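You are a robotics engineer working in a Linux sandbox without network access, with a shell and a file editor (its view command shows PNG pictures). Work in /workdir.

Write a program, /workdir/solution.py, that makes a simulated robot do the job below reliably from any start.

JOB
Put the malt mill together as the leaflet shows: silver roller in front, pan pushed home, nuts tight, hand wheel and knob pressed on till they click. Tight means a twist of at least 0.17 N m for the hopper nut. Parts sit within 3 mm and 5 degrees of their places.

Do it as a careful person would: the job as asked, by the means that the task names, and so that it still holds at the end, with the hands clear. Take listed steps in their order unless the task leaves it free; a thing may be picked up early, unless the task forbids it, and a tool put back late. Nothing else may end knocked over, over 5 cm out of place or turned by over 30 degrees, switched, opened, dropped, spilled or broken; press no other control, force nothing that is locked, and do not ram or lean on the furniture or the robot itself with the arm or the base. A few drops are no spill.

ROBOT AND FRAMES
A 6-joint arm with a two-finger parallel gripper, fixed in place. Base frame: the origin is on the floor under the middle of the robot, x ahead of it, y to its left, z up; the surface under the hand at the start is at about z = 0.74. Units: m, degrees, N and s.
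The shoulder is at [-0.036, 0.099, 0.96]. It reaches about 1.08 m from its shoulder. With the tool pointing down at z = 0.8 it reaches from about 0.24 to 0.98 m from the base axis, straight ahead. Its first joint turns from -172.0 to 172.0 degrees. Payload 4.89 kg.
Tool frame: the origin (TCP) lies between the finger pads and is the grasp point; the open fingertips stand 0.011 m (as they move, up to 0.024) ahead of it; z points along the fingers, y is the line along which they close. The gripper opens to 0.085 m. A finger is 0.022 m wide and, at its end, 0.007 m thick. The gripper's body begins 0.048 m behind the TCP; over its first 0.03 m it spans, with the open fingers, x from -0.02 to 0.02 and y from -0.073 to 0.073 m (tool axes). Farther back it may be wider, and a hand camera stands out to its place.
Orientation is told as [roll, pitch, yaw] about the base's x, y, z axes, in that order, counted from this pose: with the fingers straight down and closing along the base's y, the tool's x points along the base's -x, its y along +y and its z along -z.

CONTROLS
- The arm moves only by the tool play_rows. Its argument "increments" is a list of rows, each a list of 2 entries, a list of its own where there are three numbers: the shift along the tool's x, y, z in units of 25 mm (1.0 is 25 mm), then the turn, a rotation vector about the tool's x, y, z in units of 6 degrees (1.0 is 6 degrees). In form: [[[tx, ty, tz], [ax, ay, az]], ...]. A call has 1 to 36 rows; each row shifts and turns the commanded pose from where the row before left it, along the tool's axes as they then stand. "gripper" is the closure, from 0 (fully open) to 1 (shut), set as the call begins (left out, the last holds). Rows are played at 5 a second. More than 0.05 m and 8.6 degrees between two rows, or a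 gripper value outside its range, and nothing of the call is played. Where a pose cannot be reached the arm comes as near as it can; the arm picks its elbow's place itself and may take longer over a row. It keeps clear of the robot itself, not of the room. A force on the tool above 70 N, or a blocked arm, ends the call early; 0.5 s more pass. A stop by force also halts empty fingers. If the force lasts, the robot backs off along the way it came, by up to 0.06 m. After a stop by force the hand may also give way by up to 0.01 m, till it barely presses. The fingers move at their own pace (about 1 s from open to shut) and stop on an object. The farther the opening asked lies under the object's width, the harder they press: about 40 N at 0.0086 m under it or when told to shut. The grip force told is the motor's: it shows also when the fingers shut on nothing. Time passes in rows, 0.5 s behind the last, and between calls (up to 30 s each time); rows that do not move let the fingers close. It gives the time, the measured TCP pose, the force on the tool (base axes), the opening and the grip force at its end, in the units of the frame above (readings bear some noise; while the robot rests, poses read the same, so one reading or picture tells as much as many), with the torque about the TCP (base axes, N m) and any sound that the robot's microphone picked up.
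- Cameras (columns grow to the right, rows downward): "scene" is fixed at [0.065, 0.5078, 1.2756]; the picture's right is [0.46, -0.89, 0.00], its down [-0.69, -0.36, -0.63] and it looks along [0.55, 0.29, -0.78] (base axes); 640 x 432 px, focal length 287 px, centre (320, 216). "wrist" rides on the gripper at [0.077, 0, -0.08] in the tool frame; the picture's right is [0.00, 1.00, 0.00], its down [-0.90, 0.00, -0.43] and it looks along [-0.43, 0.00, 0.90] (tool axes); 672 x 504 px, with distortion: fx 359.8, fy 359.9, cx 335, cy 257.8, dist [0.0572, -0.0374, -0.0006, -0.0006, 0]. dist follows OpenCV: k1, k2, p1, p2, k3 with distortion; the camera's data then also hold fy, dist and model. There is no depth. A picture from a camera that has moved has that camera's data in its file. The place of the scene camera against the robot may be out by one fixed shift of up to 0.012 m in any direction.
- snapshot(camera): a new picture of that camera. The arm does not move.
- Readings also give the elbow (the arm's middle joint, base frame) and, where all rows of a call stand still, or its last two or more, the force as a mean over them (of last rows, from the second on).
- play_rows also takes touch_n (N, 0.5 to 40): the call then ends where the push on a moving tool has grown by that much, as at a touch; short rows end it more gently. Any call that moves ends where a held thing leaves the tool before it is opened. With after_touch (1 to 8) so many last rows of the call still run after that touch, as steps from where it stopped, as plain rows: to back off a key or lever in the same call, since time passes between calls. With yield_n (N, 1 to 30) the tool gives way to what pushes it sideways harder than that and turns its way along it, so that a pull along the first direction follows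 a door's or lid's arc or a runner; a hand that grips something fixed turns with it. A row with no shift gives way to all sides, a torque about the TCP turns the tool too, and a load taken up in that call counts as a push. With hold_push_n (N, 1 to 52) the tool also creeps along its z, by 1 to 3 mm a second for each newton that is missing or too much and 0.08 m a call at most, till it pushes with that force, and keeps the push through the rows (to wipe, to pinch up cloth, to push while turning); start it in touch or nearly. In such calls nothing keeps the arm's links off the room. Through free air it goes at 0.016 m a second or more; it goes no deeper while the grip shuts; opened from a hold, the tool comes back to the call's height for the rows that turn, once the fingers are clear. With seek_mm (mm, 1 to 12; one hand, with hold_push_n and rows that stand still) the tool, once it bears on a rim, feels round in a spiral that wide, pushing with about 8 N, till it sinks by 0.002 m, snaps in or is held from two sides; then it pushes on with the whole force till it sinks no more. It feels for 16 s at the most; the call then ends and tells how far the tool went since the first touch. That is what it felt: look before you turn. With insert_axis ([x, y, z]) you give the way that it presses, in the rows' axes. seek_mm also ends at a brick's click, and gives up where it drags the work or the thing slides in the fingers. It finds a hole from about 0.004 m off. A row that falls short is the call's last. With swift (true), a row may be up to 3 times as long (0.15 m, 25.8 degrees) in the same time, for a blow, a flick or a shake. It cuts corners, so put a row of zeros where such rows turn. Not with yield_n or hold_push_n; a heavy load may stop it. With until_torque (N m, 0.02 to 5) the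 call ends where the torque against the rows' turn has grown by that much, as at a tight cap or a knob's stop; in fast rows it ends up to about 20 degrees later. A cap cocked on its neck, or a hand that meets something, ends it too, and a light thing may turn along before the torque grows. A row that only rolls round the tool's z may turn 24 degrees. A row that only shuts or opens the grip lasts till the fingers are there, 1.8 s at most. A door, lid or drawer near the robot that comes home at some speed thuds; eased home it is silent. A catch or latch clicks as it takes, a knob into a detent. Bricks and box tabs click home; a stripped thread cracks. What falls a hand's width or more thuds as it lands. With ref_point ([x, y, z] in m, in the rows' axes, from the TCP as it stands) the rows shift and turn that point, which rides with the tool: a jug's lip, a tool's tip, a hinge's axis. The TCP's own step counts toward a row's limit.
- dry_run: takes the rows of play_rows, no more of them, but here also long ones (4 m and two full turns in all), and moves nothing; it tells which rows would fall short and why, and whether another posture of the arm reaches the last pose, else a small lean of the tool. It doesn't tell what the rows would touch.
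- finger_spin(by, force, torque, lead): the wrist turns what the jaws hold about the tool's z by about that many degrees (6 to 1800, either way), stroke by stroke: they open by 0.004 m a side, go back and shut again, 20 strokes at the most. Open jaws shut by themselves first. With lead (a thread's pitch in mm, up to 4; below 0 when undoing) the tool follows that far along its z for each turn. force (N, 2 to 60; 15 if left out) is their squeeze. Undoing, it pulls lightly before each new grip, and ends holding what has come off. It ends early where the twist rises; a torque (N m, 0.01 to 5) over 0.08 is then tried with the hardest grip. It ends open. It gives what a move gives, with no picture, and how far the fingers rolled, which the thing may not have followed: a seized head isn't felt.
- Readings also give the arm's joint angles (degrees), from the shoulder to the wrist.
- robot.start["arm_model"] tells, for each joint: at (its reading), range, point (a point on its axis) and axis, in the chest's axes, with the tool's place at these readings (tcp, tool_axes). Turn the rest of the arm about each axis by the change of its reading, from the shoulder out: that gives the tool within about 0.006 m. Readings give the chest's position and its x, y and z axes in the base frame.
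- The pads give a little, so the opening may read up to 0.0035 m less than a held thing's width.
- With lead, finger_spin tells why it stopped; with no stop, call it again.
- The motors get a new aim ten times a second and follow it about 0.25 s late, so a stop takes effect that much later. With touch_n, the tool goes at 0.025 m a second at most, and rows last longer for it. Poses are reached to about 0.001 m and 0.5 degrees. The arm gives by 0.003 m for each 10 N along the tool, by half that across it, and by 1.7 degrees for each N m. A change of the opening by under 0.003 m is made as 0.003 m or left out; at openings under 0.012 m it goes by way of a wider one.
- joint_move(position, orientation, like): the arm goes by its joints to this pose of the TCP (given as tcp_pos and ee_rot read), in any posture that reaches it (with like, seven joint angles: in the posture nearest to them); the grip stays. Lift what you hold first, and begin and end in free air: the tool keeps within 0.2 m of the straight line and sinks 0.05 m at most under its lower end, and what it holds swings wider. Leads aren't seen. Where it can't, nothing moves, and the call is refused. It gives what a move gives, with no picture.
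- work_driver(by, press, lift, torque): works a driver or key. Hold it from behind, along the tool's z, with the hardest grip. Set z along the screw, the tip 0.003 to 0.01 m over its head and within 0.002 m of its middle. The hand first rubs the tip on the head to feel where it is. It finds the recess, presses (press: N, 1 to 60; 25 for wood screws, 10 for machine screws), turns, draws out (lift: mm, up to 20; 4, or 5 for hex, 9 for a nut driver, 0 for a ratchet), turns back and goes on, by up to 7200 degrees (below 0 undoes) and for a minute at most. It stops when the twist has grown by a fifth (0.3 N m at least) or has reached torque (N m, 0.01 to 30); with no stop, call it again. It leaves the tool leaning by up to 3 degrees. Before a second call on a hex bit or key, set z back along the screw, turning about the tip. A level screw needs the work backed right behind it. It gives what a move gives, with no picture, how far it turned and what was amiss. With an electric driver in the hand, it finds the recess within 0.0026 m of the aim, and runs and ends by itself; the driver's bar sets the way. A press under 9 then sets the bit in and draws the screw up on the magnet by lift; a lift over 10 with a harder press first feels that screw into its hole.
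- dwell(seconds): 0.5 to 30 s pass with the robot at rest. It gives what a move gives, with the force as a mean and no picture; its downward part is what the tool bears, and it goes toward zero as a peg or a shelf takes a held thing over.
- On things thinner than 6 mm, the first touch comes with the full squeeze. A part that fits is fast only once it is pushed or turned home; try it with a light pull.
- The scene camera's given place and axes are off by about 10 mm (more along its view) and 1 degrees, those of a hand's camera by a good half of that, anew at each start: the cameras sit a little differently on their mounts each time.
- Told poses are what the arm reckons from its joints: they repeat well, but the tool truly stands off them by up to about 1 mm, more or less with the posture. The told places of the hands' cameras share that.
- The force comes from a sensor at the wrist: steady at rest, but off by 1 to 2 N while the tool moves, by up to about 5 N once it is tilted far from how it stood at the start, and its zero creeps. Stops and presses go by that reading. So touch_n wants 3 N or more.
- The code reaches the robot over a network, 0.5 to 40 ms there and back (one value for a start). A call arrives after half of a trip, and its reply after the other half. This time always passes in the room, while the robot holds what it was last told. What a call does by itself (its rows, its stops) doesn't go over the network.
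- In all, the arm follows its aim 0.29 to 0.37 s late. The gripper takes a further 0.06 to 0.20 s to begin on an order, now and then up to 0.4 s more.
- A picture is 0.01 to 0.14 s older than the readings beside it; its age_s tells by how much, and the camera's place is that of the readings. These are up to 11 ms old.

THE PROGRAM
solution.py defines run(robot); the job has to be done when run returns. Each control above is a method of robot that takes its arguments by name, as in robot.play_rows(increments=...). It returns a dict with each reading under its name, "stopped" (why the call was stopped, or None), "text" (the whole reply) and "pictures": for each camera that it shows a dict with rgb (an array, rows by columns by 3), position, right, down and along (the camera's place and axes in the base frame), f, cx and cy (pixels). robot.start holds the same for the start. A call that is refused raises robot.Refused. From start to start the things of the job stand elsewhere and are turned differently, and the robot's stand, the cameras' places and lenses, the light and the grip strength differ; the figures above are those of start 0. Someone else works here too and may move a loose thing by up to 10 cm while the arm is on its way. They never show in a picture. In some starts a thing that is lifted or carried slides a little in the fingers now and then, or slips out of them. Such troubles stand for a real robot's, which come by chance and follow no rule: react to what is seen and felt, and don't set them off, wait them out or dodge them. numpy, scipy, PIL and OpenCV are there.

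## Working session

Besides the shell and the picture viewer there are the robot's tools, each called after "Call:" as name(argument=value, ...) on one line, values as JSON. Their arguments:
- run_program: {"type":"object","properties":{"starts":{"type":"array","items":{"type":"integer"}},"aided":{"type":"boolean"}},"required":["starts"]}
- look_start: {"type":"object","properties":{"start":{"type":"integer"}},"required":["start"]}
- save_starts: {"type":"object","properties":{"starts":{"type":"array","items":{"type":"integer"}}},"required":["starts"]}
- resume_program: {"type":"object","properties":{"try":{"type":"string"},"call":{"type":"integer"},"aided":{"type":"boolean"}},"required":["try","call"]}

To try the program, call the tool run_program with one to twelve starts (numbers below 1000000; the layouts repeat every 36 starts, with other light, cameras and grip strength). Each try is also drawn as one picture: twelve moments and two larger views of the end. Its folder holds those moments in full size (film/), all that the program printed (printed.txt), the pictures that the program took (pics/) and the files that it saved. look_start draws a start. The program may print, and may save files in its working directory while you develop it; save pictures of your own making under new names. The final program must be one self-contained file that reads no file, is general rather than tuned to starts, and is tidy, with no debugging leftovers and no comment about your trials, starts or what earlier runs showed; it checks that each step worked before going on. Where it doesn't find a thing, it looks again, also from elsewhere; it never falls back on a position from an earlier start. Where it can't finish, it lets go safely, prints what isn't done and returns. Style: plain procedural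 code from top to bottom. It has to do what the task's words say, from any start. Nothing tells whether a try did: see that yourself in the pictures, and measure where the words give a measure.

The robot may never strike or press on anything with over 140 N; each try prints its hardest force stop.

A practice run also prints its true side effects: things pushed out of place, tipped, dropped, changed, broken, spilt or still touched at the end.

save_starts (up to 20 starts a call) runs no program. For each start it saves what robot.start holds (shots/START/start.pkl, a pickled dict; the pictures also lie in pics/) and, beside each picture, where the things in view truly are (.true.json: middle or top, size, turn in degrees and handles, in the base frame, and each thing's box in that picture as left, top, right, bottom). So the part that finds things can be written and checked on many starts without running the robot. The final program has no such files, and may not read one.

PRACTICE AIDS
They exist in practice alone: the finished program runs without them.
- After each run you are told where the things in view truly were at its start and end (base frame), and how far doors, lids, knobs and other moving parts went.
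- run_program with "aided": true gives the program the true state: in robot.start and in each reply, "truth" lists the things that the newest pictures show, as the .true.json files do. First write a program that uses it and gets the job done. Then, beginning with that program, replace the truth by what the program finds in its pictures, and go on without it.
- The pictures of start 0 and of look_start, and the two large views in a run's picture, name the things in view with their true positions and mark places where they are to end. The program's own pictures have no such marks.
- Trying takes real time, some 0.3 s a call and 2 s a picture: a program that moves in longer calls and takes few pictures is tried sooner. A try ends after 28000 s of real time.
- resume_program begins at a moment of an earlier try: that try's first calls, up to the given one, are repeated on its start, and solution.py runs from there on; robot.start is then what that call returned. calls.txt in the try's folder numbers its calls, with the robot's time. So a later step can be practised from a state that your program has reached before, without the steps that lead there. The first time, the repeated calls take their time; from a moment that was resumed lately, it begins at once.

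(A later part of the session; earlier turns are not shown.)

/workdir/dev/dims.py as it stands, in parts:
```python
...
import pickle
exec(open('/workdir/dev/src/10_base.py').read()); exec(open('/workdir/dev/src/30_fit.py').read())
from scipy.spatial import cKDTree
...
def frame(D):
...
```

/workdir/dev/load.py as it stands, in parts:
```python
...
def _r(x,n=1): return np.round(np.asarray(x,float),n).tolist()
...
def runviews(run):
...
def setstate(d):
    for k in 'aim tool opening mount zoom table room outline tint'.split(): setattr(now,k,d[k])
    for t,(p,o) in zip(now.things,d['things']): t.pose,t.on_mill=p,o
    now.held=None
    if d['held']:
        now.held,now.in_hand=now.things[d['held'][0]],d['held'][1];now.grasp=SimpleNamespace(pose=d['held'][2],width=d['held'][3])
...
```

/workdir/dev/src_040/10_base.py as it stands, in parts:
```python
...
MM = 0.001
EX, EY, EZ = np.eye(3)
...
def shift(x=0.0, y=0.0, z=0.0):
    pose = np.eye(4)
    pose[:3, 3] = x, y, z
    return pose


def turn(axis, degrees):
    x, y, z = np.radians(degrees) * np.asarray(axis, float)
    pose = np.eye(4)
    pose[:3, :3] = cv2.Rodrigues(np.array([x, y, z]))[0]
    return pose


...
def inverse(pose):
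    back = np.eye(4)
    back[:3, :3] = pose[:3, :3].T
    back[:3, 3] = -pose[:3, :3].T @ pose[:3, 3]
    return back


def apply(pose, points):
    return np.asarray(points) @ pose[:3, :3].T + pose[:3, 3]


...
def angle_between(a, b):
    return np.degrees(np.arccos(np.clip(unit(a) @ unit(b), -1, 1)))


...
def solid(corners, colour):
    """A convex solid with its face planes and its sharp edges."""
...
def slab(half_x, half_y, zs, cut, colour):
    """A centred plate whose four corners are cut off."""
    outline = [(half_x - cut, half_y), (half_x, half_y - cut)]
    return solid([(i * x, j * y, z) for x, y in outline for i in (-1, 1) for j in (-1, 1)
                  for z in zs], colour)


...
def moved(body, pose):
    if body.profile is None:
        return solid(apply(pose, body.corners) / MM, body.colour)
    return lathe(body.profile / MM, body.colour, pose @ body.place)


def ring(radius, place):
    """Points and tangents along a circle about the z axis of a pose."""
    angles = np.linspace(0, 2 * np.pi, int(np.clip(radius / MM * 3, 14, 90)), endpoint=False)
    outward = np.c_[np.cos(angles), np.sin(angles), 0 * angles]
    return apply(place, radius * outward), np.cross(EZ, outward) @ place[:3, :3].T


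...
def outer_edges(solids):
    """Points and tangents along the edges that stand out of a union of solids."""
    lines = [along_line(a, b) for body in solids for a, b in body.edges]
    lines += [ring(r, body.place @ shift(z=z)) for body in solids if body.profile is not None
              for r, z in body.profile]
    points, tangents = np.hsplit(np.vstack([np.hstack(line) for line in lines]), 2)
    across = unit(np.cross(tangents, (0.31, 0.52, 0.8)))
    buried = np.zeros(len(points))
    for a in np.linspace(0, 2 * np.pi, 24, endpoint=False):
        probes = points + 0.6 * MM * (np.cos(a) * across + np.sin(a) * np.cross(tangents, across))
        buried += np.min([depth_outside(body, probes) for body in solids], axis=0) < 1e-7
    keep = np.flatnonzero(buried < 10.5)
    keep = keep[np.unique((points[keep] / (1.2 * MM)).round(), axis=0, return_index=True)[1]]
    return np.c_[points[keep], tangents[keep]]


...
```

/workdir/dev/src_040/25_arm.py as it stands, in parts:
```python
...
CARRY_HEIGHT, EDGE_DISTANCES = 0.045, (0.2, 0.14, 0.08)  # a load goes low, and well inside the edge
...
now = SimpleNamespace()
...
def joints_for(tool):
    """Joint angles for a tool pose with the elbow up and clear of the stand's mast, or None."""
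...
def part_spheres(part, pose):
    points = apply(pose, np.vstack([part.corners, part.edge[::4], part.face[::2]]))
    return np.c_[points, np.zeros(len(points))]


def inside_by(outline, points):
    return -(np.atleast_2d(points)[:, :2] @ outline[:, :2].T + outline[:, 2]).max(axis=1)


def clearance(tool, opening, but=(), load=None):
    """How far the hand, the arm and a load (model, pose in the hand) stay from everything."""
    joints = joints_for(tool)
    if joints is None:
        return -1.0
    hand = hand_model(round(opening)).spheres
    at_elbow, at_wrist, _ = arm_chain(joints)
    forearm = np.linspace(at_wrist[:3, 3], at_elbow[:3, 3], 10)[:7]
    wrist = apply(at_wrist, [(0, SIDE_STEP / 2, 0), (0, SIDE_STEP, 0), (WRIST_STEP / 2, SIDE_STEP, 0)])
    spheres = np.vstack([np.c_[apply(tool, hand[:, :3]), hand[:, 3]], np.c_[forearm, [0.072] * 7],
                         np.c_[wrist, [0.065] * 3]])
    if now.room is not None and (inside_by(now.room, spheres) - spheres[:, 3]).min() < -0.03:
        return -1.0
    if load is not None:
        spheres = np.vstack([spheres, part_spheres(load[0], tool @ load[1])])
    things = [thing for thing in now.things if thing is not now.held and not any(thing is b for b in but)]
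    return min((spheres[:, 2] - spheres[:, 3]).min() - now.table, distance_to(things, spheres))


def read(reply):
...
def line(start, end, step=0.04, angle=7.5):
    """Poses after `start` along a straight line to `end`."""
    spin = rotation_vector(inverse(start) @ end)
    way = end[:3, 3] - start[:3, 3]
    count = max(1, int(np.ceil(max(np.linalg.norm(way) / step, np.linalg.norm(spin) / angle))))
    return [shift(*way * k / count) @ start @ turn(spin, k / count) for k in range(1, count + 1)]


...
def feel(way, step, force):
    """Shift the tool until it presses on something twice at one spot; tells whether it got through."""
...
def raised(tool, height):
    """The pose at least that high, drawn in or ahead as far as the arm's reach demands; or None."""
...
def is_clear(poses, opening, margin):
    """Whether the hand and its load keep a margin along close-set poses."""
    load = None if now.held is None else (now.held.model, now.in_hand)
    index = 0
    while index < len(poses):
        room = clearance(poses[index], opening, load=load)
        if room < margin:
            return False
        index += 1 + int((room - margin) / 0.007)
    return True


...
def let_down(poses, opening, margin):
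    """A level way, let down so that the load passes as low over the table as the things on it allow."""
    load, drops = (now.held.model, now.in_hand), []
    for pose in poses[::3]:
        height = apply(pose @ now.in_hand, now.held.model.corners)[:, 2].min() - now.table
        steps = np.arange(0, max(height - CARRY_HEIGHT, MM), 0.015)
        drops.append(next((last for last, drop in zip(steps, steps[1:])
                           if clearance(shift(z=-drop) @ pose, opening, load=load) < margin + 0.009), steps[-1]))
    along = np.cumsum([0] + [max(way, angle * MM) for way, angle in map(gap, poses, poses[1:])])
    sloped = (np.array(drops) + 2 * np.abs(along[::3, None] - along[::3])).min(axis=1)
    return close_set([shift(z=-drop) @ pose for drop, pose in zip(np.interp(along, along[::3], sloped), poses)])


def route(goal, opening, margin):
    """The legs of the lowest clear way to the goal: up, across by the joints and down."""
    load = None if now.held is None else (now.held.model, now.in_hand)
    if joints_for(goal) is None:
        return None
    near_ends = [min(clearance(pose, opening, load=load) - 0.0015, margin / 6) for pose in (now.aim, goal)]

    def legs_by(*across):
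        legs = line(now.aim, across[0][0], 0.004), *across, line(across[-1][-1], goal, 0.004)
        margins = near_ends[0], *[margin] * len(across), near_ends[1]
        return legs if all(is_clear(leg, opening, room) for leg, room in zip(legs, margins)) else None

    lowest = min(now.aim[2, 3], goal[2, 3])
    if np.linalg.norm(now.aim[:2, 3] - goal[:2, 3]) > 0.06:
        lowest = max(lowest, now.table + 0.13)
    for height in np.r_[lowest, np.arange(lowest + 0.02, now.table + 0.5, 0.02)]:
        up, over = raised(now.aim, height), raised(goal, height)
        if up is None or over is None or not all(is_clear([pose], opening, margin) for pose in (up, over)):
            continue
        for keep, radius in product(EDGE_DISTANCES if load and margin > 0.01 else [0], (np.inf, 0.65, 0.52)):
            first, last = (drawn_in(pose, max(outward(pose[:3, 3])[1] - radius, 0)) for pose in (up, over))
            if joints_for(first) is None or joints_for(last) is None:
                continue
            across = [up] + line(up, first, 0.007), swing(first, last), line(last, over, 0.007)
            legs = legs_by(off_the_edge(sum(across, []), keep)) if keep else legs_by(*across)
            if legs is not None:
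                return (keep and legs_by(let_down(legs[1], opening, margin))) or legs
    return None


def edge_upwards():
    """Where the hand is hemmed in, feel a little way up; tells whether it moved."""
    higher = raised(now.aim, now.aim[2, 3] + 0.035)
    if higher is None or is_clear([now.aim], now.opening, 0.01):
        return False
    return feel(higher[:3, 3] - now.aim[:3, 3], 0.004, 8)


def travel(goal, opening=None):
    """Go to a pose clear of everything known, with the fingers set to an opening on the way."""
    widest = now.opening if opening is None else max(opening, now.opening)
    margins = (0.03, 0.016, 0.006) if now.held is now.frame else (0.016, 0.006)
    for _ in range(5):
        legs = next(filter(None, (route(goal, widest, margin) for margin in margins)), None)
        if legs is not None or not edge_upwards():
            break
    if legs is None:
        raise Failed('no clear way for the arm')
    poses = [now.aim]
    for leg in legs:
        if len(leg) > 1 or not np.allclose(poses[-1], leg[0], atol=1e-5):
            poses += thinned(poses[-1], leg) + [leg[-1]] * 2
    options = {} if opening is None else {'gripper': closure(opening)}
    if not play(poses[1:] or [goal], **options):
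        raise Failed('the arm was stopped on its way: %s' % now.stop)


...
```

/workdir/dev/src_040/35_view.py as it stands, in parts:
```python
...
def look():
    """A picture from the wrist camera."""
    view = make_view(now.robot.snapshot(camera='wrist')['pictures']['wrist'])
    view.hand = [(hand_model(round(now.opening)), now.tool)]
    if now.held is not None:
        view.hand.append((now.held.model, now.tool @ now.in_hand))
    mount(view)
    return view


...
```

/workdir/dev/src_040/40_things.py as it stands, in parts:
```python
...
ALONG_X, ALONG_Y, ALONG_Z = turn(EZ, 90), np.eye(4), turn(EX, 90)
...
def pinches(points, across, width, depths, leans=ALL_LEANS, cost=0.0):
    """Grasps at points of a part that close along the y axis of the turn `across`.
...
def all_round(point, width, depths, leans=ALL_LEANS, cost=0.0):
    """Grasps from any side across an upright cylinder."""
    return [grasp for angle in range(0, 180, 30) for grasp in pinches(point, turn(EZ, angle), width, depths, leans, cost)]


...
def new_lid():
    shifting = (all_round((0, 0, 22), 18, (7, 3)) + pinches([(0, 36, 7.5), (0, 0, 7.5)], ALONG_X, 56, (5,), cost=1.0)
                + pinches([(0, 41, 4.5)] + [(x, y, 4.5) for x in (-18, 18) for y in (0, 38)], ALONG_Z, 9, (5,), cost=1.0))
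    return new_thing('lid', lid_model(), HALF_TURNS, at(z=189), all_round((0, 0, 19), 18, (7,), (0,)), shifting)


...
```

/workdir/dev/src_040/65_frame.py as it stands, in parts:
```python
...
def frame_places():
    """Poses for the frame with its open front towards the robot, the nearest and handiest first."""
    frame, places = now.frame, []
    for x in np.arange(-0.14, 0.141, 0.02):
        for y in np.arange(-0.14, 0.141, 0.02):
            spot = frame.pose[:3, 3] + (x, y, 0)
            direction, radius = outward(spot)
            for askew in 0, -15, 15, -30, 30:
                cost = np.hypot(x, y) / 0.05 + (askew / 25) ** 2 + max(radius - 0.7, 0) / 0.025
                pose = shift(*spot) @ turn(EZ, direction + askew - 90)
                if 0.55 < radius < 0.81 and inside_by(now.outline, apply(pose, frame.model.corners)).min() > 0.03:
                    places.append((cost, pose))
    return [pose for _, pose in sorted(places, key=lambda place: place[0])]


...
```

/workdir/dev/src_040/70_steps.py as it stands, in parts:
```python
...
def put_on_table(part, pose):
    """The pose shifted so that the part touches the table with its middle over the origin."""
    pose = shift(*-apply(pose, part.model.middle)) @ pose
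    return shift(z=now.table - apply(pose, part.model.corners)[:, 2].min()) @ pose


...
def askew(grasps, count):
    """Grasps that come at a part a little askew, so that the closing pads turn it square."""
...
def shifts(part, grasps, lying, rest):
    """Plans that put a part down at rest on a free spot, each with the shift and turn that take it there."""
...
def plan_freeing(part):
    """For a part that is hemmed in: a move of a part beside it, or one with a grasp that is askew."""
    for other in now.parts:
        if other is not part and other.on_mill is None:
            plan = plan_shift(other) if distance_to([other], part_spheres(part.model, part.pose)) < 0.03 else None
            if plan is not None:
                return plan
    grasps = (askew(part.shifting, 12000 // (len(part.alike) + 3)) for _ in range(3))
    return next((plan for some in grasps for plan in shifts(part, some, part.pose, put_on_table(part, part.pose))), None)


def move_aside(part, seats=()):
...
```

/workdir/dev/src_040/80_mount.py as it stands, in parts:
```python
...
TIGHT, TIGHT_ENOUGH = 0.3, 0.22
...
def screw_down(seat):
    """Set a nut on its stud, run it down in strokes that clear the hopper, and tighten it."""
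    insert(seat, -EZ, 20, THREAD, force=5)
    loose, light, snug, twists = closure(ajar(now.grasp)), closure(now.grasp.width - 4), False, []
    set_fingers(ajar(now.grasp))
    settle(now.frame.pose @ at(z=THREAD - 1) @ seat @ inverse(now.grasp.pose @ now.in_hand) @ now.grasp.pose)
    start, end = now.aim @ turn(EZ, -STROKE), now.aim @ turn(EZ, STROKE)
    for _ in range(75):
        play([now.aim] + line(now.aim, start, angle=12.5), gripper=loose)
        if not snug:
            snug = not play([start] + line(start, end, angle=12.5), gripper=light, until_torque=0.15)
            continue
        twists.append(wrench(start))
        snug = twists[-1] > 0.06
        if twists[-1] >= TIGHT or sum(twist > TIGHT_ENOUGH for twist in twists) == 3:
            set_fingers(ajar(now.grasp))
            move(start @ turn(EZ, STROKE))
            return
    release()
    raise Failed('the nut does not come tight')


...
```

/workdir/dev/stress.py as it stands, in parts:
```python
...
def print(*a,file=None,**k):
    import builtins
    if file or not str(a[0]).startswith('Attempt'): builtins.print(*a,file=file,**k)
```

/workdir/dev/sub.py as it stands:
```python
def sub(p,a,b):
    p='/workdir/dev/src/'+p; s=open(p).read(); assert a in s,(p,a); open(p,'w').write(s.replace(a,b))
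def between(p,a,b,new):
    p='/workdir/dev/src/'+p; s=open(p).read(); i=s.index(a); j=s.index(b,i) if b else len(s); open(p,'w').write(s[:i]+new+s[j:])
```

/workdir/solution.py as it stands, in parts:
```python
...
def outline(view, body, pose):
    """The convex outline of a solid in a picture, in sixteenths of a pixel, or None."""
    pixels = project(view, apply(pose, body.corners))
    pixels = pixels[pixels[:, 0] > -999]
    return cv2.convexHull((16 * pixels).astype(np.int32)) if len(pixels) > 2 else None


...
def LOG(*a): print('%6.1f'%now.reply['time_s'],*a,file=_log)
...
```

```bash
cd /workdir && python3 - <<'E'
exec(open('dev/sub.py').read())
sub('25_arm.py','''def clearance(tool, opening, but=(), load=None):
    """How far the hand, the arm and a load (model, pose in the hand) stay from everything."""''','''def clearance(tool, opening, but=()):
    """How far the arm, the hand and its load stay from everything."""''')
sub('25_arm.py','''    if load is not None:
        spheres = np.vstack([spheres, part_spheres(load[0], tool @ load[1])])
''','''    if now.held is not None:
        spheres = np.vstack([spheres, part_spheres(now.held.model, tool @ now.in_hand)])
''')
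sub('25_arm.py','''    load = None if now.held is None else (now.held.model, now.in_hand)
    index = 0
''','''    index = 0
''')
sub('25_arm.py','clearance(poses[index], opening, load=load)','clearance(poses[index], opening)')
sub('25_arm.py','''    load, drops = (now.held.model, now.in_hand), []
''','''    drops = []
''')
sub('25_arm.py','clearance(shift(z=-drop) @ pose, opening, load=load)','clearance(shift(z=-drop) @ pose, opening)')
sub('25_arm.py','''    load = None if now.held is None else (now.held.model, now.in_hand)
    if joints_for(goal) is None:''','''    if joints_for(goal) is None:''')
sub('25_arm.py','clearance(pose, opening, load=load) - 0.0015','clearance(pose, opening) - 0.0015')
sub('25_arm.py','''        for keep, radius in product(EDGE_DISTANCES if load and margin > 0.01 else [0], (np.inf, 0.65, 0.52)):
''','''        for keep, radius in product(keeps, (np.inf, 0.65, 0.52)):
''')
sub('25_arm.py','''    lowest = min(now.aim[2, 3], goal[2, 3])
''','''    keeps = EDGE_DISTANCES if now.held is not None and margin > 0.01 else [0]
    lowest = min(now.aim[2, 3], goal[2, 3])
''')
between('25_arm.py','def edge_upwards','def travel','''def edge_out():
    """Where the way up is tight, feel a little way up or back, whichever has more room; tells whether it moved."""
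    def room(end):
        return min(clearance(pose, now.opening) for pose in line(now.aim, end, 0.005))

    higher = raised(now.aim, now.aim[2, 3] + 0.07)
    if higher is None or room(higher) > 0.01:
        return False
    end = max(higher, now.aim @ shift(z=-0.07), key=room)
    return feel((end[:3, 3] - now.aim[:3, 3]) / 2, 0.004, 8)


''')
sub('25_arm.py','edge_upwards()','edge_out()')
E
cat > dev/t20.py <<'E'
exec(open('/workdir/dev/load.py').read())
V=runviews('040_start125/')
for c in 554,585:
    setstate(V[c]);now.aim=now.tool
    for k in range(3):
        def room(end): return min(clearance(pose, now.opening) for pose in line(now.aim, end, 0.005))
        higher = raised(now.aim, now.aim[2, 3] + 0.07); back=now.aim @ shift(z=-0.07)
        print(c,k,_r(apply(inverse(now.frame.pose),now.aim[:3,3])/MM),'lean',angle_between(now.aim[:3,2],-EZ),clearance(now.aim,now.opening),room(higher),room(back))
        end=max(higher,back,key=room); now.aim=shift(*(end[:3,3]-now.aim[:3,3])/2)@now.aim
E
python3 dev/t20.py
```

```text
554 0 [-118.7, 6.2, 56.7] lean 30.355131384340496 0.008686631644508891 -0.0034535029005830567 0.010602677500744142
554 1 [-133.7, -3.0, 86.9] lean 30.355131384340496 0.012042219517502102 0.011804596162965971 0.014122575641415164
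554 2 [-148.8, -12.2, 117.1] lean 30.355131384340496 0.02946067537369106 0.030122389054776794 0.03255160019424642
585 0 [-115.4, 10.2, 58.0] lean 30.429496016484467 0.0054255834388790974 -0.0038048296369392644 0.007598881251674197
585 1 [-130.6, 1.2, 88.2] lean 30.429496016484467 0.01210174773106592 0.01091223769808127 0.01343763818057775
585 2 [-145.8, -7.9, 118.4] lean 30.429496016484467 0.02974132102322827 0.03068654817459802 0.03302536207442048
```

```bash
cd /workdir && cat > dev/final.sh <<'E'
#!/bin/bash
cd /workdir; cat dev/src/*.py | grep -v '^ *LOG(' > solution.py; python3 -c "import ast;ast.parse(open('solution.py').read())"; wc -l solution.py
E
chmod +x dev/final.sh; dev/final.sh; awk 'length>120{print FILENAME": "FNR": "length": "$0}' solution.py; python3 -m pyflakes solution.py 2>&1 | head; python3 -m pycodestyle --max-line-length=120 solution.py 2>&1 | head -20
python3 - <<'E'
import ast,re
s=open('/workdir/solution.py').read();t=ast.parse(s)
names=[]
for n in t.body:
    if isinstance(n,(ast.FunctionDef,ast.ClassDef)): names.append(n.name)
    elif isinstance(n,ast.Assign):
        for x in ast.walk(n.targets[0]):
            if isinstance(x,ast.Name): names.append(x.id)
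used=[x.id for x in ast.walk(t) if isinstance(x,ast.Name) and isinstance(x.ctx,ast.Load)]
print('unused',[n for n in names if n not in used])
import collections
print('dups',[n for n,c in collections.Counter(names).items() if c>1])
# locals that shadow globals
for f in [n for n in t.body if isinstance(n,ast.FunctionDef)]:
    loc={x.id for x in ast.walk(f) if isinstance(x,ast.Name) and isinstance(x.ctx,ast.Store)}|{a.arg for x in ast.walk(f) if isinstance(x,(ast.FunctionDef,ast.Lambda)) for a in x.args.args}
    ld={x.id for x in ast.walk(f) if isinstance(x,ast.Name) and isinstance(x.ctx,ast.Load)}
    sh=loc&set(names)
    if sh or loc-ld-{'_'}: print(f.name,'shadows',sh,'unused',loc-ld-{'_'})
print([f.name for f in t.body if isinstance(f,ast.FunctionDef) and not ast.get_docstring(f)])
E
grep -n -B3 '^# ------' solution.py | grep -v '^[0-9]*-$' | head -60
```

```text
2197 solution.py
solution.py: 926: 122:     return [grasp for angle in range(0, 180, 30) for grasp in pinches(point, turn(EZ, angle), width, depths, leans, cost)]
solution.py: 997: 122:                 + pinches([(0, 41, 4.5)] + [(x, y, 4.5) for x in (-18, 18) for y in (0, 38)], ALONG_Z, 9, (5,), cost=1.0))
solution.py: 1932: 121:     return next((plan for some in grasps for plan in shifts(part, some, part.pose, put_on_table(part, part.pose))), None)
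python3.13: No module named pyflakes
python3.13: No module named pycodestyle
unused ['run']
dups []
slab shadows {'outline'} unused set()
ring shadows {'outward'} unused set()
outer_edges shadows {'line'} unused set()
inside_by shadows {'outline'} unused set()
frame_places shadows {'askew'} unused set()
screw_down shadows {'twist'} unused set()
['shift', 'turn', 'inverse', 'apply', 'rotation_vector', 'heading', 'wrap', 'unit', 'angle_between', 'box', 'bounding_box', 'moved', 'depth_outside', 'surface_points', 'frame_model', 'pan_model', 'keeper_model', 'hopper_model', 'guard_model', 'lid_model', 'nut_model', 'knob_model', 'rest_model', 'polar', 'part_spheres', 'inside_by', 'read', 'move', 'closure', 'set_fingers', 'close_set', 'in_picture', 'sample', 'visible_edges', 'on_edge', 'edge_weights', 'make_view', 'upright', 'new_pan', 'new_roller', 'new_keeper', 'new_hopper', 'new_nut', 'new_guard', 'new_lid', 'new_knob', 'new_wheel', 'mill_frame', 'ramp', 'largest_patch', 'most_upright', 'above_table', 'look_at', 'ajar', 'fingers_empty', 'tilt_of', 'named', 'mount_part', 'run']
20-COLOURS = ['table', 'green', 'yellow', 'red', 'pale', 'black', 'edge', 'mixed']
23:# ---------------------------------------------------------------- poses (4 x 4 matrices)
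--
76-    return np.degrees(np.arccos(np.clip(unit(a) @ unit(b), -1, 1)))
79:# ---------------------------------------------------------------- solid models
--
233-    return np.vstack(lines)
236:# ---------------------------------------------------------------- the parts
--
356-                           spheres=np.vstack([np.c_[skin, np.zeros(len(skin))], np.array(spheres) * MM]))
359:# ---------------------------------------------------------------- the arm
--
678-    return shift(*(target - apply(tool, [0.077 - 0.43 * distance, 0, -0.08 + 0.903 * distance]))) @ tool
681:# ---------------------------------------------------------------- pictures and edge fitting
--
896-        mount(view)
899:# ---------------------------------------------------------------- the things and their grasps
--
1033-            thing.pose = pose @ thing.on_mill
1036:# ---------------------------------------------------------------- finding things
--
1298-    return shift(*pose[:2, 3], now.table) @ turn(EZ, heading(pose[:3, 0])) if share > 0.4 else None
1301:# ---------------------------------------------------------------- things that lie any way up
--
1408-    return pose, merit(best)
1411:# ---------------------------------------------------------------- looking round
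--
1579-        raise Failed('the frame was not found again')
1582:# ---------------------------------------------------------------- choosing grasps and places
--
1640-    return best
1643:# ---------------------------------------------------------------- placing the frame
--
1700-    raise Failed('there is no room to turn the frame')
1703:# ---------------------------------------------------------------- taking and putting down
--
1954-    raise Failed('the %s cannot be taken for fitting' % part.name)
1957:# ---------------------------------------------------------------- fitting the parts
--
2133-        raise Failed('the %s is not on its seat' % part.name)
2136:# ---------------------------------------------------------------- the job
```

```bash
cd /workdir && python3 - <<'E'
exec(open('dev/sub.py').read())
sub('40_things.py','''    return [grasp for angle in range(0, 180, 30) for grasp in pinches(point, turn(EZ, angle), width, depths, leans, cost)]
''','''    return [grasp for angle in range(0, 180, 30)
            for grasp in pinches(point, turn(EZ, angle), width, depths, leans, cost)]
''')
sub('40_things.py','''    shifting = (all_round((0, 0, 22), 18, (7, 3)) + pinches([(0, 36, 7.5), (0, 0, 7.5)], ALONG_X, 56, (5,), cost=1.0)
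                + pinches([(0, 41, 4.5)] + [(x, y, 4.5) for x in (-18, 18) for y in (0, 38)], ALONG_Z, 9, (5,), cost=1.0))
''','''    rim = [(0, 41, 4.5)] + [(x, y, 4.5) for x in (-18, 18) for y in (0, 38)]
    shifting = (all_round((0, 0, 22), 18, (7, 3)) + pinches([(0, 36, 7.5), (0, 0, 7.5)], ALONG_X, 56, (5,), cost=1.0)
                + pinches(rim, ALONG_Z, 9, (5,), cost=1.0))
''')
sub('70_steps.py','''    grasps = (askew(part.shifting, 12000 // (len(part.alike) + 3)) for _ in range(3))
    return next((plan for some in grasps for plan in shifts(part, some, part.pose, put_on_table(part, part.pose))), None)
''','''    grasps = (askew(part.shifting, 12000 // (len(part.alike) + 3)) for _ in range(3))
    rest = put_on_table(part, part.pose)
    return next((plan for some in grasps for plan in shifts(part, some, part.pose, rest)), None)
''')
sub('10_base.py','''    outline = [(half_x - cut, half_y), (half_x, half_y - cut)]
    return solid([(i * x, j * y, z) for x, y in outline for i in (-1, 1) for j in (-1, 1)
                  for z in zs], colour)
''','''    corner = [(half_x - cut, half_y), (half_x, half_y - cut)]
    return solid([(i * x, j * y, z) for x, y in corner for i in (-1, 1) for j in (-1, 1) for z in zs], colour)
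''')
sub('10_base.py','''    outward = np.c_[np.cos(angles), np.sin(angles), 0 * angles]
    return apply(place, radius * outward), np.cross(EZ, outward) @ place[:3, :3].T
''','''    spokes = np.c_[np.cos(angles), np.sin(angles), 0 * angles]
    return apply(place, radius * spokes), np.cross(EZ, spokes) @ place[:3, :3].T
''')
sub('10_base.py','[np.hstack(line) for line in lines]','[np.hstack(edge) for edge in lines]')
sub('25_arm.py','''def inside_by(outline, points):
    return -(np.atleast_2d(points)[:, :2] @ outline[:, :2].T + outline[:, 2]).max(axis=1)
''','''def inside_by(border, points):
    """How far points lie inside a convex border, seen from above."""
    return -(np.atleast_2d(points)[:, :2] @ border[:, :2].T + border[:, 2]).max(axis=1)
''')
sub('65_frame.py','for askew in 0, -15','for skew in 0, -15')
sub('65_frame.py','(askew / 25)','(skew / 25)')
sub('65_frame.py','direction + askew - 90','direction + skew - 90')
sub('80_mount.py','sum(twist > TIGHT_ENOUGH for twist in twists) == 3','sum(felt > TIGHT_ENOUGH for felt in twists) == 3')
E
dev/final.sh;  awk 'length>120{print FILENAME": "FNR": "length": "$0}' solution.py; dev/build.sh dev/dbg.py
python3 -c "
import random;random.seed(5)
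print([36*random.randrange(30,27000)+l for l in (0,2,4,6,8,10,29,30,31,32,33,35)])"
```

```text
2200 solution.py
2284 solution.py
[735876, 302402, 876100, 424014, 939104, 815554, 873893, 770250, 626359, 35312, 550365, 916451]
```

Call:
run_program(starts=[735876,302402,876100,424014,939104,815554,873893,770250,626359,35312,550365,916451])

```text
start 735876: the program ran to its end; ended at 1269 s after 635 calls; force stops 0; side effects: none; picture: runs/041_start735876/film.png
truly, at the start (base frame, m): mill frame middle [0.434, 0.632, 0.808], turned 132.0 degrees; grist pan middle [0.172, 0.571, 0.761], turned -66.0 degrees; drive roller middle [0.59, 0.418, 0.762], turned -161.0 degrees; idle roller middle [0.661, 0.466, 0.762], turned -161.0 degrees; bearing keeper middle [0.409, 0.417, 0.755], turned -35.0 degrees; bearing keeper middle [0.45, 0.372, 0.755], turned 142.0 degrees; malt hopper middle [0.312, 0.882, 0.777], turned -107.0 degrees; finger guard middle [0.085, 0.678, 0.751], turned 65.0 degrees; hopper lid middle [0.029, 0.952, 0.753], turned -166.0 degrees; hopper nut middle [0.244, 0.493, 0.752], turned 148.0 degrees; hopper nut middle [0.314, 0.597, 0.752], turned -80.0 degrees; hand wheel middle [0.494, 0.232, 0.76], turned 112.0 degrees; roller knob middle [0.167, 0.801, 0.753], turned -26.0 degrees
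truly, at the end (base frame, m): mill frame middle [0.455, 0.571, 0.808], turned -35.0 degrees; grist pan middle [0.447, 0.558, 0.773], turned -35.0 degrees; drive roller middle [0.454, 0.551, 0.825], turned 55.0 degrees; idle roller middle [0.455, 0.59, 0.825], turned -125.0 degrees; bearing keeper middle [0.507, 0.535, 0.846], turned -34.0 degrees; bearing keeper middle [0.403, 0.607, 0.846], turned 146.0 degrees; malt hopper middle [0.455, 0.57, 0.898], turned -35.0 degrees; hopper lid middle [0.455, 0.57, 0.942], turned 145.0 degrees; hopper nut middle [0.508, 0.534, 0.877], turned -163.0 degrees; hopper nut middle [0.402, 0.607, 0.877], turned 175.0 degrees; hand wheel middle [0.531, 0.498, 0.825], turned -125.0 degrees; roller knob middle [0.384, 0.639, 0.825], turned -125.0 degrees
The mill is assembled.

start 302402: the program ran to its end; ended at 1405 s after 641 calls; force stops 0; side effects: none; picture: runs/041_start302402/film.png
truly, at the start (base frame, m): mill frame middle [0.494, 0.644, 0.808], turned 33.0 degrees; grist pan middle [0.262, 0.676, 0.761], turned -164.0 degrees; drive roller middle [0.663, 0.386, 0.762], turned -108.0 degrees; idle roller middle [0.667, 0.471, 0.762], turned -108.0 degrees; bearing keeper middle [0.457, 0.303, 0.755], turned 131.0 degrees; bearing keeper middle [0.522, 0.472, 0.755], turned -2.0 degrees; malt hopper middle [0.365, 0.878, 0.777], turned -154.0 degrees; finger guard middle [0.053, 0.741, 0.751], turned 170.0 degrees; hopper lid middle [0.088, 0.957, 0.753], turned -53.0 degrees; hopper nut middle [0.285, 0.543, 0.752], turned 163.0 degrees; hopper nut middle [0.397, 0.454, 0.752], turned 73.0 degrees; hand wheel middle [0.559, 0.302, 0.76], turned 133.0 degrees; roller knob middle [0.102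, 0.814, 0.753], turned 73.0 degrees; roller rest middle [0.665, 0.429, 0.745], turned -18.0 degrees
truly, at the end (base frame, m): mill frame middle [0.435, 0.606, 0.808], turned -32.0 degrees; grist pan middle [0.427, 0.593, 0.773], turned -32.0 degrees; drive roller middle [0.436, 0.586, 0.825], turned 58.0 degrees; idle roller middle [0.435, 0.625, 0.825], turned -122.0 degrees; bearing keeper middle [0.49, 0.573, 0.846], turned 148.0 degrees; bearing keeper middle [0.381, 0.64, 0.846], turned -32.0 degrees; malt hopper middle [0.435, 0.606, 0.898], turned 148.0 degrees; hopper lid middle [0.436, 0.606, 0.942], turned -32.0 degrees; hopper nut middle [0.381, 0.64, 0.877], turned 41.0 degrees; hopper nut middle [0.49, 0.572, 0.877], turned 141.0 degrees; hand wheel middle [0.515, 0.537, 0.825], turned -122.0 degrees; roller knob middle [0.362, 0.671, 0.825], turned 58.0 degrees
Attempt 1 with the lid: the arm was stopped on its way: stopped in row 29: the held thing left the tool; the commanded pose is now the measured one.
The mill is assembled.

start 876100: the program ran to its end; ended at 1209 s after 577 calls; force stops 0; side effects: none; picture: runs/041_start876100/film.png
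truly, at the start (base frame, m): mill frame middle [0.458, 0.715, 0.808], turned -131.0 degrees; grist pan middle [0.252, 0.676, 0.761], turned -53.0 degrees; drive roller middle [0.519, 0.44, 0.762], turned -163.0 degrees; idle roller middle [0.59, 0.486, 0.762], turned -163.0 degrees; bearing keeper middle [0.374, 0.544, 0.755], turned 139.0 degrees; bearing keeper middle [0.448, 0.356, 0.755], turned 88.0 degrees; malt hopper middle [0.339, 0.881, 0.777], turned 147.0 degrees; finger guard middle [0.125, 0.691, 0.751], turned -32.0 degrees; hopper lid middle [0.061, 0.789, 0.753], turned -57.0 degrees; hopper nut middle [0.331, 0.611, 0.752], turned -31.0 degrees; hopper nut middle [0.353, 0.39, 0.752], turned -108.0 degrees; hand wheel middle [0.558, 0.253, 0.76], turned 126.0 degrees; roller knob middle [0.198, 0.758, 0.753], turned 157.0 degrees
truly, at the end (base frame, m): mill frame middle [0.458, 0.655, 0.808], turned -46.0 degrees; grist pan middle [0.447, 0.645, 0.773], turned -46.0 degrees; drive roller middle [0.453, 0.636, 0.825], turned 44.0 degrees; idle roller middle [0.463, 0.674, 0.825], turned -136.0 degrees; bearing keeper middle [0.414, 0.701, 0.846], turned 134.0 degrees; bearing keeper middle [0.503, 0.609, 0.846], turned 134.0 degrees; malt hopper middle [0.458, 0.655, 0.898], turned 134.0 degrees; hopper lid middle [0.458, 0.655, 0.942], turned -45.0 degrees; hopper nut middle [0.414, 0.701, 0.877], turned -163.0 degrees; hopper nut middle [0.503, 0.609, 0.877], turned -35.0 degrees; hand wheel middle [0.518, 0.568, 0.825], turned -136.0 degrees; roller knob middle [0.403, 0.736, 0.825], turned -136.0 degrees; roller rest middle [0.555, 0.463, 0.745], turned -73.0 degrees
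The mill is assembled.

start 424014: the program ran to its end; ended at 1020 s after 496 calls; force stops 0; side effects: none; picture: runs/041_start424014/film.png
truly, at the start (base frame, m): mill frame middle [0.376, 0.587, 0.808], turned 82.0 degrees; grist pan middle [0.155, 0.535, 0.761], turned -55.0 degrees; drive roller middle [0.556, 0.303, 0.762], turned -135.0 degrees; idle roller middle [0.597, 0.377, 0.762], turned -135.0 degrees; bearing keeper middle [0.489, 0.474, 0.755], turned -38.0 degrees; bearing keeper middle [0.371, 0.35, 0.755], turned -36.0 degrees; malt hopper middle [0.229, 0.765, 0.777], turned 175.0 degrees; finger guard middle [0.096, 0.63, 0.751], turned -33.0 degrees; hopper lid middle [-0.059, 0.781, 0.753], turned -156.0 degrees; hopper nut middle [0.212, 0.409, 0.752], turned 101.0 degrees; hopper nut middle [0.288, 0.472, 0.752], turned 159.0 degrees; hand wheel middle [0.49, 0.224, 0.76], turned 87.0 degrees; roller knob middle [0.109, 0.883, 0.753], turned 100.0 degrees; roller rest middle [0.577, 0.34, 0.745], turned -44.0 degrees
truly, at the end (base frame, m): mill frame middle [0.377, 0.587, 0.808], turned -28.0 degrees; grist pan middle [0.37, 0.574, 0.773], turned -28.0 degrees; drive roller middle [0.379, 0.567, 0.825], turned 62.0 degrees; idle roller middle [0.376, 0.607, 0.825], turned -118.0 degrees; bearing keeper middle [0.434, 0.558, 0.846], turned -28.0 degrees; bearing keeper middle [0.321, 0.617, 0.846], turned -28.0 degrees; malt hopper middle [0.378, 0.588, 0.898], turned 152.0 degrees; hopper lid middle [0.377, 0.587, 0.942], turned 152.0 degrees; hopper nut middle [0.321, 0.617, 0.877], turned -11.0 degrees; hopper nut middle [0.434, 0.557, 0.877], turned -133.0 degrees; hand wheel middle [0.462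, 0.524, 0.825], turned -123.0 degrees; roller knob middle [0.299, 0.647, 0.825], turned -118.0 degrees
The mill is assembled.

start 939104: the program ran to its end; ended at 1261 s after 579 calls; force stops 0; side effects: none; picture: runs/041_start939104/film.png
truly, at the start (base frame, m): mill frame middle [0.489, 0.54, 0.808], turned 51.0 degrees; grist pan middle [0.244, 0.533, 0.761], turned -50.0 degrees; drive roller middle [0.687, 0.344, 0.762], turned -117.0 degrees; idle roller middle [0.704, 0.427, 0.762], turned -117.0 degrees; bearing keeper middle [0.432, 0.282, 0.755], turned 174.0 degrees; bearing keeper middle [0.482, 0.337, 0.755], turned -147.0 degrees; malt hopper middle [0.413, 0.866, 0.777], turned 81.0 degrees; finger guard middle [0.151, 0.606, 0.751], turned 96.0 degrees; hopper lid middle [0.218, 0.769, 0.753], turned -119.0 degrees; hopper nut middle [0.348, 0.47, 0.752], turned 169.0 degrees; hopper nut middle [0.36, 0.399, 0.752], turned 80.0 degrees; hand wheel middle [0.674, 0.193, 0.76], turned -43.0 degrees; roller knob middle [0.142, 0.891, 0.753], turned -32.0 degrees
truly, at the end (base frame, m): mill frame middle [0.49, 0.54, 0.808], turned -38.0 degrees; grist pan middle [0.481, 0.528, 0.773], turned -38.0 degrees; drive roller middle [0.488, 0.521, 0.825], turned 52.0 degrees; idle roller middle [0.492, 0.559, 0.825], turned -128.0 degrees; bearing keeper middle [0.44, 0.58, 0.846], turned 142.0 degrees; bearing keeper middle [0.54, 0.501, 0.846], turned -38.0 degrees; malt hopper middle [0.491, 0.54, 0.898], turned -38.0 degrees; hopper lid middle [0.491, 0.54, 0.942], turned 142.0 degrees; hopper nut middle [0.54, 0.5, 0.877], turned -133.0 degrees; hopper nut middle [0.44, 0.58, 0.877], turned -33.0 degrees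; hand wheel middle [0.562, 0.463, 0.825], turned 52.0 degrees; roller knob middle [0.424, 0.613, 0.825], turned -128.0 degrees
Attempt 1 with the hand wheel: the hand wheel is not in the fingers as it was taken.
Attempt 2 with the hand wheel: the hand wheel is not where it was.
The mill is assembled.

start 815554: the program ran to its end; ended at 1437 s after 649 calls; force stops 0; side effects: none; picture: runs/041_start815554/film.png
truly, at the start (base frame, m): mill frame middle [0.607, 0.517, 0.808], turned -118.0 degrees; grist pan middle [0.346, 0.572, 0.761], turned -47.0 degrees; drive roller middle [0.787, 0.367, 0.762], turned -141.0 degrees; idle roller middle [0.836, 0.436, 0.762], turned -141.0 degrees; bearing keeper middle [0.476, 0.346, 0.755], turned -140.0 degrees; bearing keeper middle [0.644, 0.306, 0.755], turned -16.0 degrees; malt hopper middle [0.471, 0.709, 0.777], turned 89.0 degrees; finger guard middle [0.244, 0.623, 0.751], turned 167.0 degrees; hopper lid middle [0.165, 0.901, 0.753], turned -52.0 degrees; hopper nut middle [0.416, 0.474, 0.752], turned -82.0 degrees; hopper nut middle [0.448, 0.414, 0.752], turned 88.0 degrees; hand wheel middle [0.744, 0.236, 0.76], turned 112.0 degrees; roller knob middle [0.307, 0.804, 0.753], turned 168.0 degrees
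truly, at the end (base frame, m): mill frame middle [0.567, 0.477, 0.808], turned -47.0 degrees; grist pan middle [0.556, 0.468, 0.773], turned -47.0 degrees; drive roller middle [0.563, 0.459, 0.825], turned 43.0 degrees; idle roller middle [0.572, 0.496, 0.825], turned -137.0 degrees; bearing keeper middle [0.611, 0.431, 0.846], turned -47.0 degrees; bearing keeper middle [0.524, 0.524, 0.846], turned -46.0 degrees; malt hopper middle [0.568, 0.478, 0.898], turned 133.0 degrees; hopper lid middle [0.568, 0.478, 0.942], turned -47.0 degrees; hopper nut middle [0.523, 0.524, 0.877], turned 154.0 degrees; hopper nut middle [0.611, 0.431, 0.877], turned 157.0 degrees; hand wheel middle [0.627, 0.391, 0.825], turned -148.0 degrees; roller knob middle [0.513, 0.56, 0.825], turned 43.0 degrees
Attempt 1 with the black roller: the black roller does not go on to its seat.
The mill is assembled.

start 873893: the program ran to its end; ended at 1308 s after 595 calls; force stops 0; side effects: none; picture: runs/041_start873893/film.png
truly, at the start (base frame, m): mill frame middle [0.466, 0.555, 0.808], turned 138.0 degrees; grist pan middle [0.257, 0.619, 0.761], turned 11.0 degrees; drive roller middle [0.667, 0.291, 0.762], turned -146.0 degrees; idle roller middle [0.722, 0.355, 0.762], turned -146.0 degrees; bearing keeper middle [0.608, 0.059, 0.755], turned -134.0 degrees; bearing keeper middle [0.428, 0.271, 0.755], turned -72.0 degrees; malt hopper middle [0.418, 0.783, 0.777], turned 71.0 degrees; finger guard middle [0.302, 0.904, 0.751], turned -148.0 degrees; hopper lid middle [0.063, 0.705, 0.753], turned -42.0 degrees; hopper nut middle [0.36, 0.45, 0.752], turned 73.0 degrees; hopper nut middle [0.443, 0.377, 0.752], turned 113.0 degrees; hand wheel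 middle [0.586, 0.194, 0.76], turned 127.0 degrees; roller knob middle [0.147, 0.779, 0.753], turned -57.0 degrees; roller rest middle [0.695, 0.323, 0.745], turned -56.0 degrees; mill leaflet middle [0.729, 0.626, 0.873], turned -58.0 degrees
truly, at the end (base frame, m): mill frame middle [0.467, 0.555, 0.808], turned -36.0 degrees; grist pan middle [0.458, 0.543, 0.773], turned -36.0 degrees; drive roller middle [0.466, 0.535, 0.825], turned 54.0 degrees; idle roller middle [0.469, 0.575, 0.825], turned -126.0 degrees; bearing keeper middle [0.519, 0.517, 0.846], turned -36.0 degrees; bearing keeper middle [0.416, 0.592, 0.846], turned -36.0 degrees; malt hopper middle [0.468, 0.555, 0.898], turned 144.0 degrees; hopper lid middle [0.468, 0.556, 0.942], turned -35.0 degrees; hopper nut middle [0.416, 0.593, 0.877], turned -37.0 degrees; hopper nut middle [0.519, 0.517, 0.877], turned -161.0 degrees; hand wheel middle [0.542, 0.48, 0.825], turned 55.0 degrees; roller knob middle [0.399, 0.626, 0.825], turned -126.0 degrees
Attempt 1 with the nut: the nut is not between the fingers.
Attempt 1 with the hand wheel: the arm was stopped on its way: stopped in row 8: the held thing left the tool; the commanded pose is now the measured one.
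The mill is assembled.

start 770250: the program ran to its end; ended at 1241 s after 566 calls; force stops 0; side effects: none; picture: runs/041_start770250/film.png
truly, at the start (base frame, m): mill frame middle [0.405, -0.606, 0.808], turned -156.0 degrees; grist pan middle [0.416, -0.362, 0.761], turned -135.0 degrees; drive roller middle [0.208, -0.818, 0.762], turned 147.0 degrees; idle roller middle [0.29, -0.843, 0.762], turned 147.0 degrees; bearing keeper middle [0.101, -0.648, 0.755], turned 34.0 degrees; bearing keeper middle [0.26, -0.694, 0.755], turned -128.0 degrees; malt hopper middle [0.678, -0.636, 0.777], turned 99.0 degrees; finger guard middle [0.538, -0.455, 0.751], turned -164.0 degrees; hopper lid middle [0.592, -0.212, 0.753], turned 95.0 degrees; hopper nut middle [0.281, -0.418, 0.752], turned 62.0 degrees; hopper nut middle [0.227, -0.465, 0.752], turned -73.0 degrees; hand wheel middle [0.035, -0.731, 0.76], turned 38.0 degrees; roller knob middle [0.676, -0.28, 0.753], turned 12.0 degrees; roller rest middle [0.249, -0.831, 0.745], turned -123.0 degrees
truly, at the end (base frame, m): mill frame middle [0.405, -0.605, 0.808], turned -155.0 degrees; grist pan middle [0.399, -0.591, 0.773], turned -155.0 degrees; drive roller middle [0.389, -0.594, 0.825], turned -65.0 degrees; idle roller middle [0.421, -0.616, 0.825], turned 115.0 degrees; bearing keeper middle [0.463, -0.579, 0.846], turned 25.0 degrees; bearing keeper middle [0.348, -0.632, 0.846], turned -155.0 degrees; malt hopper middle [0.406, -0.606, 0.898], turned 24.0 degrees; hopper lid middle [0.405, -0.606, 0.942], turned 24.0 degrees; hopper nut middle [0.463, -0.579, 0.877], turned -42.0 degrees; hopper nut middle [0.347, -0.632, 0.877], turned 0.0 degrees; hand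 wheel middle [0.303, -0.633, 0.825], turned -64.0 degrees; roller knob middle [0.5, -0.58, 0.825], turned -65.0 degrees
Attempt 1 with the hand wheel: the hand wheel is not between the fingers.
Attempt 2 with the hand wheel: the hand wheel is not between the fingers.
The mill is assembled.

start 626359: the program ran to its end; ended at 1256 s after 585 calls; force stops 0; side effects: none; picture: runs/041_start626359/film.png
truly, at the start (base frame, m): mill frame middle [0.504, 0.512, 0.808], turned -133.0 degrees; grist pan middle [0.287, 0.563, 0.761], turned -1.0 degrees; drive roller middle [0.703, 0.333, 0.762], turned -156.0 degrees; idle roller middle [0.768, 0.388, 0.762], turned -156.0 degrees; bearing keeper middle [0.426, 0.32, 0.755], turned -159.0 degrees; bearing keeper middle [0.565, 0.39, 0.755], turned -13.0 degrees; malt hopper middle [0.392, 0.765, 0.777], turned 6.0 degrees; finger guard middle [0.262, 0.885, 0.751], turned 30.0 degrees; hopper lid middle [0.193, 0.653, 0.753], turned 159.0 degrees; hopper nut middle [0.402, 0.611, 0.752], turned 125.0 degrees; hopper nut middle [0.35, 0.467, 0.752], turned 136.0 degrees; hand wheel middle [0.596, 0.249, 0.76], turned -18.0 degrees; roller knob middle [0.18, 0.805, 0.753], turned 116.0 degrees
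truly, at the end (base frame, m): mill frame middle [0.485, 0.512, 0.808], turned -40.0 degrees; grist pan middle [0.475, 0.5, 0.773], turned -40.0 degrees; drive roller middle [0.482, 0.492, 0.825], turned 50.0 degrees; idle roller middle [0.487, 0.531, 0.825], turned -130.0 degrees; bearing keeper middle [0.435, 0.553, 0.846], turned 140.0 degrees; bearing keeper middle [0.534, 0.471, 0.846], turned -40.0 degrees; malt hopper middle [0.485, 0.512, 0.898], turned -40.0 degrees; hopper lid middle [0.486, 0.512, 0.942], turned 140.0 degrees; hopper nut middle [0.436, 0.553, 0.877], turned 66.0 degrees; hopper nut middle [0.534, 0.471, 0.877], turned -163.0 degrees; hand wheel middle [0.554, 0.432, 0.825], turned 51.0 degrees; roller knob middle [0.421, 0.586, 0.825], turned 50.0 degrees
Attempt 1 with the keeper: the arm was stopped on its way: stopped in row 5: the held thing left the tool; the commanded pose is now the measured one.
Attempt 1 with the guard: the guard slipped out of the fingers.
The mill is assembled.

start 35312: the program ran to its end; ended at 1073 s after 529 calls; force stops 0; side effects: none; picture: runs/041_start35312/film.png
truly, at the start (base frame, m): mill frame middle [0.603, 0.59, 0.808], turned -52.0 degrees; grist pan middle [0.323, 0.591, 0.761], turned -166.0 degrees; drive roller middle [0.752, 0.357, 0.762], turned -116.0 degrees; idle roller middle [0.766, 0.441, 0.762], turned -116.0 degrees; bearing keeper middle [0.46, 0.546, 0.755], turned -49.0 degrees; bearing keeper middle [0.735, 0.226, 0.755], turned -21.0 degrees; malt hopper middle [0.476, 0.907, 0.777], turned -148.0 degrees; finger guard middle [0.466, 0.698, 0.751], turned -145.0 degrees; hopper lid middle [0.236, 0.872, 0.753], turned -109.0 degrees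; hopper nut middle [0.395, 0.663, 0.752], turned 113.0 degrees; hopper nut middle [0.557, 0.454, 0.752], turned -111.0 degrees; hand wheel middle [0.618, 0.242, 0.76], turned -114.0 degrees; roller knob middle [0.348, 0.729, 0.753], turned 137.0 degrees
truly, at the end (base frame, m): mill frame middle [0.603, 0.57, 0.808], turned -44.0 degrees; grist pan middle [0.592, 0.559, 0.773], turned -44.0 degrees; drive roller middle [0.599, 0.55, 0.825], turned 46.0 degrees; idle roller middle [0.607, 0.588, 0.825], turned -134.0 degrees; bearing keeper middle [0.557, 0.614, 0.846], turned -44.0 degrees; bearing keeper middle [0.65, 0.525, 0.846], turned -44.0 degrees; malt hopper middle [0.604, 0.57, 0.898], turned 136.0 degrees; hopper lid middle [0.603, 0.57, 0.942], turned 137.0 degrees; hopper nut middle [0.557, 0.614, 0.877], turned -13.0 degrees; hopper nut middle [0.65, 0.525, 0.877], turned -46.0 degrees; hand wheel middle [0.667, 0.485, 0.825], turned 48.0 degrees; roller knob middle [0.544, 0.648, 0.825], turned 46.0 degrees
The mill is assembled.

start 550365: the program ran to its end; ended at 994 s after 522 calls; force stops 0; side effects: none; picture: runs/041_start550365/film.png
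truly, at the start (base frame, m): mill frame middle [0.549, 0.483, 0.808], turned -7.0 degrees; grist pan middle [0.305, 0.519, 0.761], turned -39.0 degrees; drive roller middle [0.72, 0.305, 0.762], turned -135.0 degrees; idle roller middle [0.761, 0.379, 0.762], turned -135.0 degrees; bearing keeper middle [0.592, 0.318, 0.755], turned 136.0 degrees; bearing keeper middle [0.473, 0.293, 0.755], turned -163.0 degrees; malt hopper middle [0.445, 0.67, 0.777], turned 20.0 degrees; finger guard middle [0.199, 0.625, 0.751], turned 46.0 degrees; hopper lid middle [0.12, 0.766, 0.753], turned 63.0 degrees; hopper nut middle [0.366, 0.42, 0.752], turned 59.0 degrees; hopper nut middle [0.433, 0.387, 0.752], turned 144.0 degrees; hand wheel middle [0.722, 0.161, 0.76], turned 37.0 degrees; roller knob middle [0.279, 0.718, 0.753], turned 150.0 degrees
truly, at the end (base frame, m): mill frame middle [0.548, 0.485, 0.808], turned -45.0 degrees; grist pan middle [0.538, 0.474, 0.773], turned -45.0 degrees; drive roller middle [0.544, 0.466, 0.825], turned 45.0 degrees; idle roller middle [0.553, 0.504, 0.825], turned -136.0 degrees; bearing keeper middle [0.594, 0.439, 0.846], turned 135.0 degrees; bearing keeper middle [0.504, 0.531, 0.846], turned 135.0 degrees; malt hopper middle [0.549, 0.485, 0.898], turned -46.0 degrees; hopper lid middle [0.549, 0.486, 0.942], turned -46.0 degrees; hopper nut middle [0.503, 0.53, 0.877], turned -55.0 degrees; hopper nut middle [0.593, 0.439, 0.877], turned -151.0 degrees; hand wheel middle [0.61, 0.399, 0.825], turned 60.0 degrees; roller knob middle [0.492, 0.566, 0.825], turned 44.0 degrees
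The mill is assembled.

start 916451: the program ran to its end; ended at 1065 s after 513 calls; force stops 0; side effects: none; picture: runs/041_start916451/film.png
truly, at the start (base frame, m): mill frame middle [0.493, 0.631, 0.808], turned -54.0 degrees; grist pan middle [0.244, 0.587, 0.761], turned -31.0 degrees; drive roller middle [0.632, 0.384, 0.762], turned -128.0 degrees; idle roller middle [0.664, 0.463, 0.762], turned -128.0 degrees; bearing keeper middle [0.485, 0.445, 0.755], turned -61.0 degrees; bearing keeper middle [0.414, 0.357, 0.755], turned 167.0 degrees; malt hopper middle [0.308, 0.801, 0.777], turned 178.0 degrees; finger guard middle [0.058, 0.844, 0.751], turned 115.0 degrees; hopper lid middle [0.114, 0.703, 0.753], turned 35.0 degrees; hopper nut middle [0.413, 0.487, 0.752], turned 118.0 degrees; hopper nut middle [0.316, 0.447, 0.752], turned -25.0 degrees; hand wheel middle [0.56, 0.275, 0.76], turned 100.0 degrees; roller knob middle [0.22, 0.699, 0.753], turned -76.0 degrees
truly, at the end (base frame, m): mill frame middle [0.433, 0.611, 0.808], turned -31.0 degrees; grist pan middle [0.425, 0.598, 0.773], turned -31.0 degrees; drive roller middle [0.433, 0.591, 0.825], turned 59.0 degrees; idle roller middle [0.432, 0.631, 0.825], turned -121.0 degrees; bearing keeper middle [0.487, 0.577, 0.846], turned -31.0 degrees; bearing keeper middle [0.379, 0.644, 0.846], turned 149.0 degrees; malt hopper middle [0.432, 0.611, 0.898], turned 149.0 degrees; hopper lid middle [0.432, 0.611, 0.942], turned -31.0 degrees; hopper nut middle [0.378, 0.645, 0.877], turned 13.0 degrees; hopper nut middle [0.488, 0.578, 0.877], turned 41.0 degrees; hand wheel middle [0.513, 0.543, 0.825], turned 60.0 degrees; roller knob middle [0.359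, 0.676, 0.825], turned 59.0 degrees
Attempt 1 with the guard: the guard is not between the fingers.
The mill is assembled.
```

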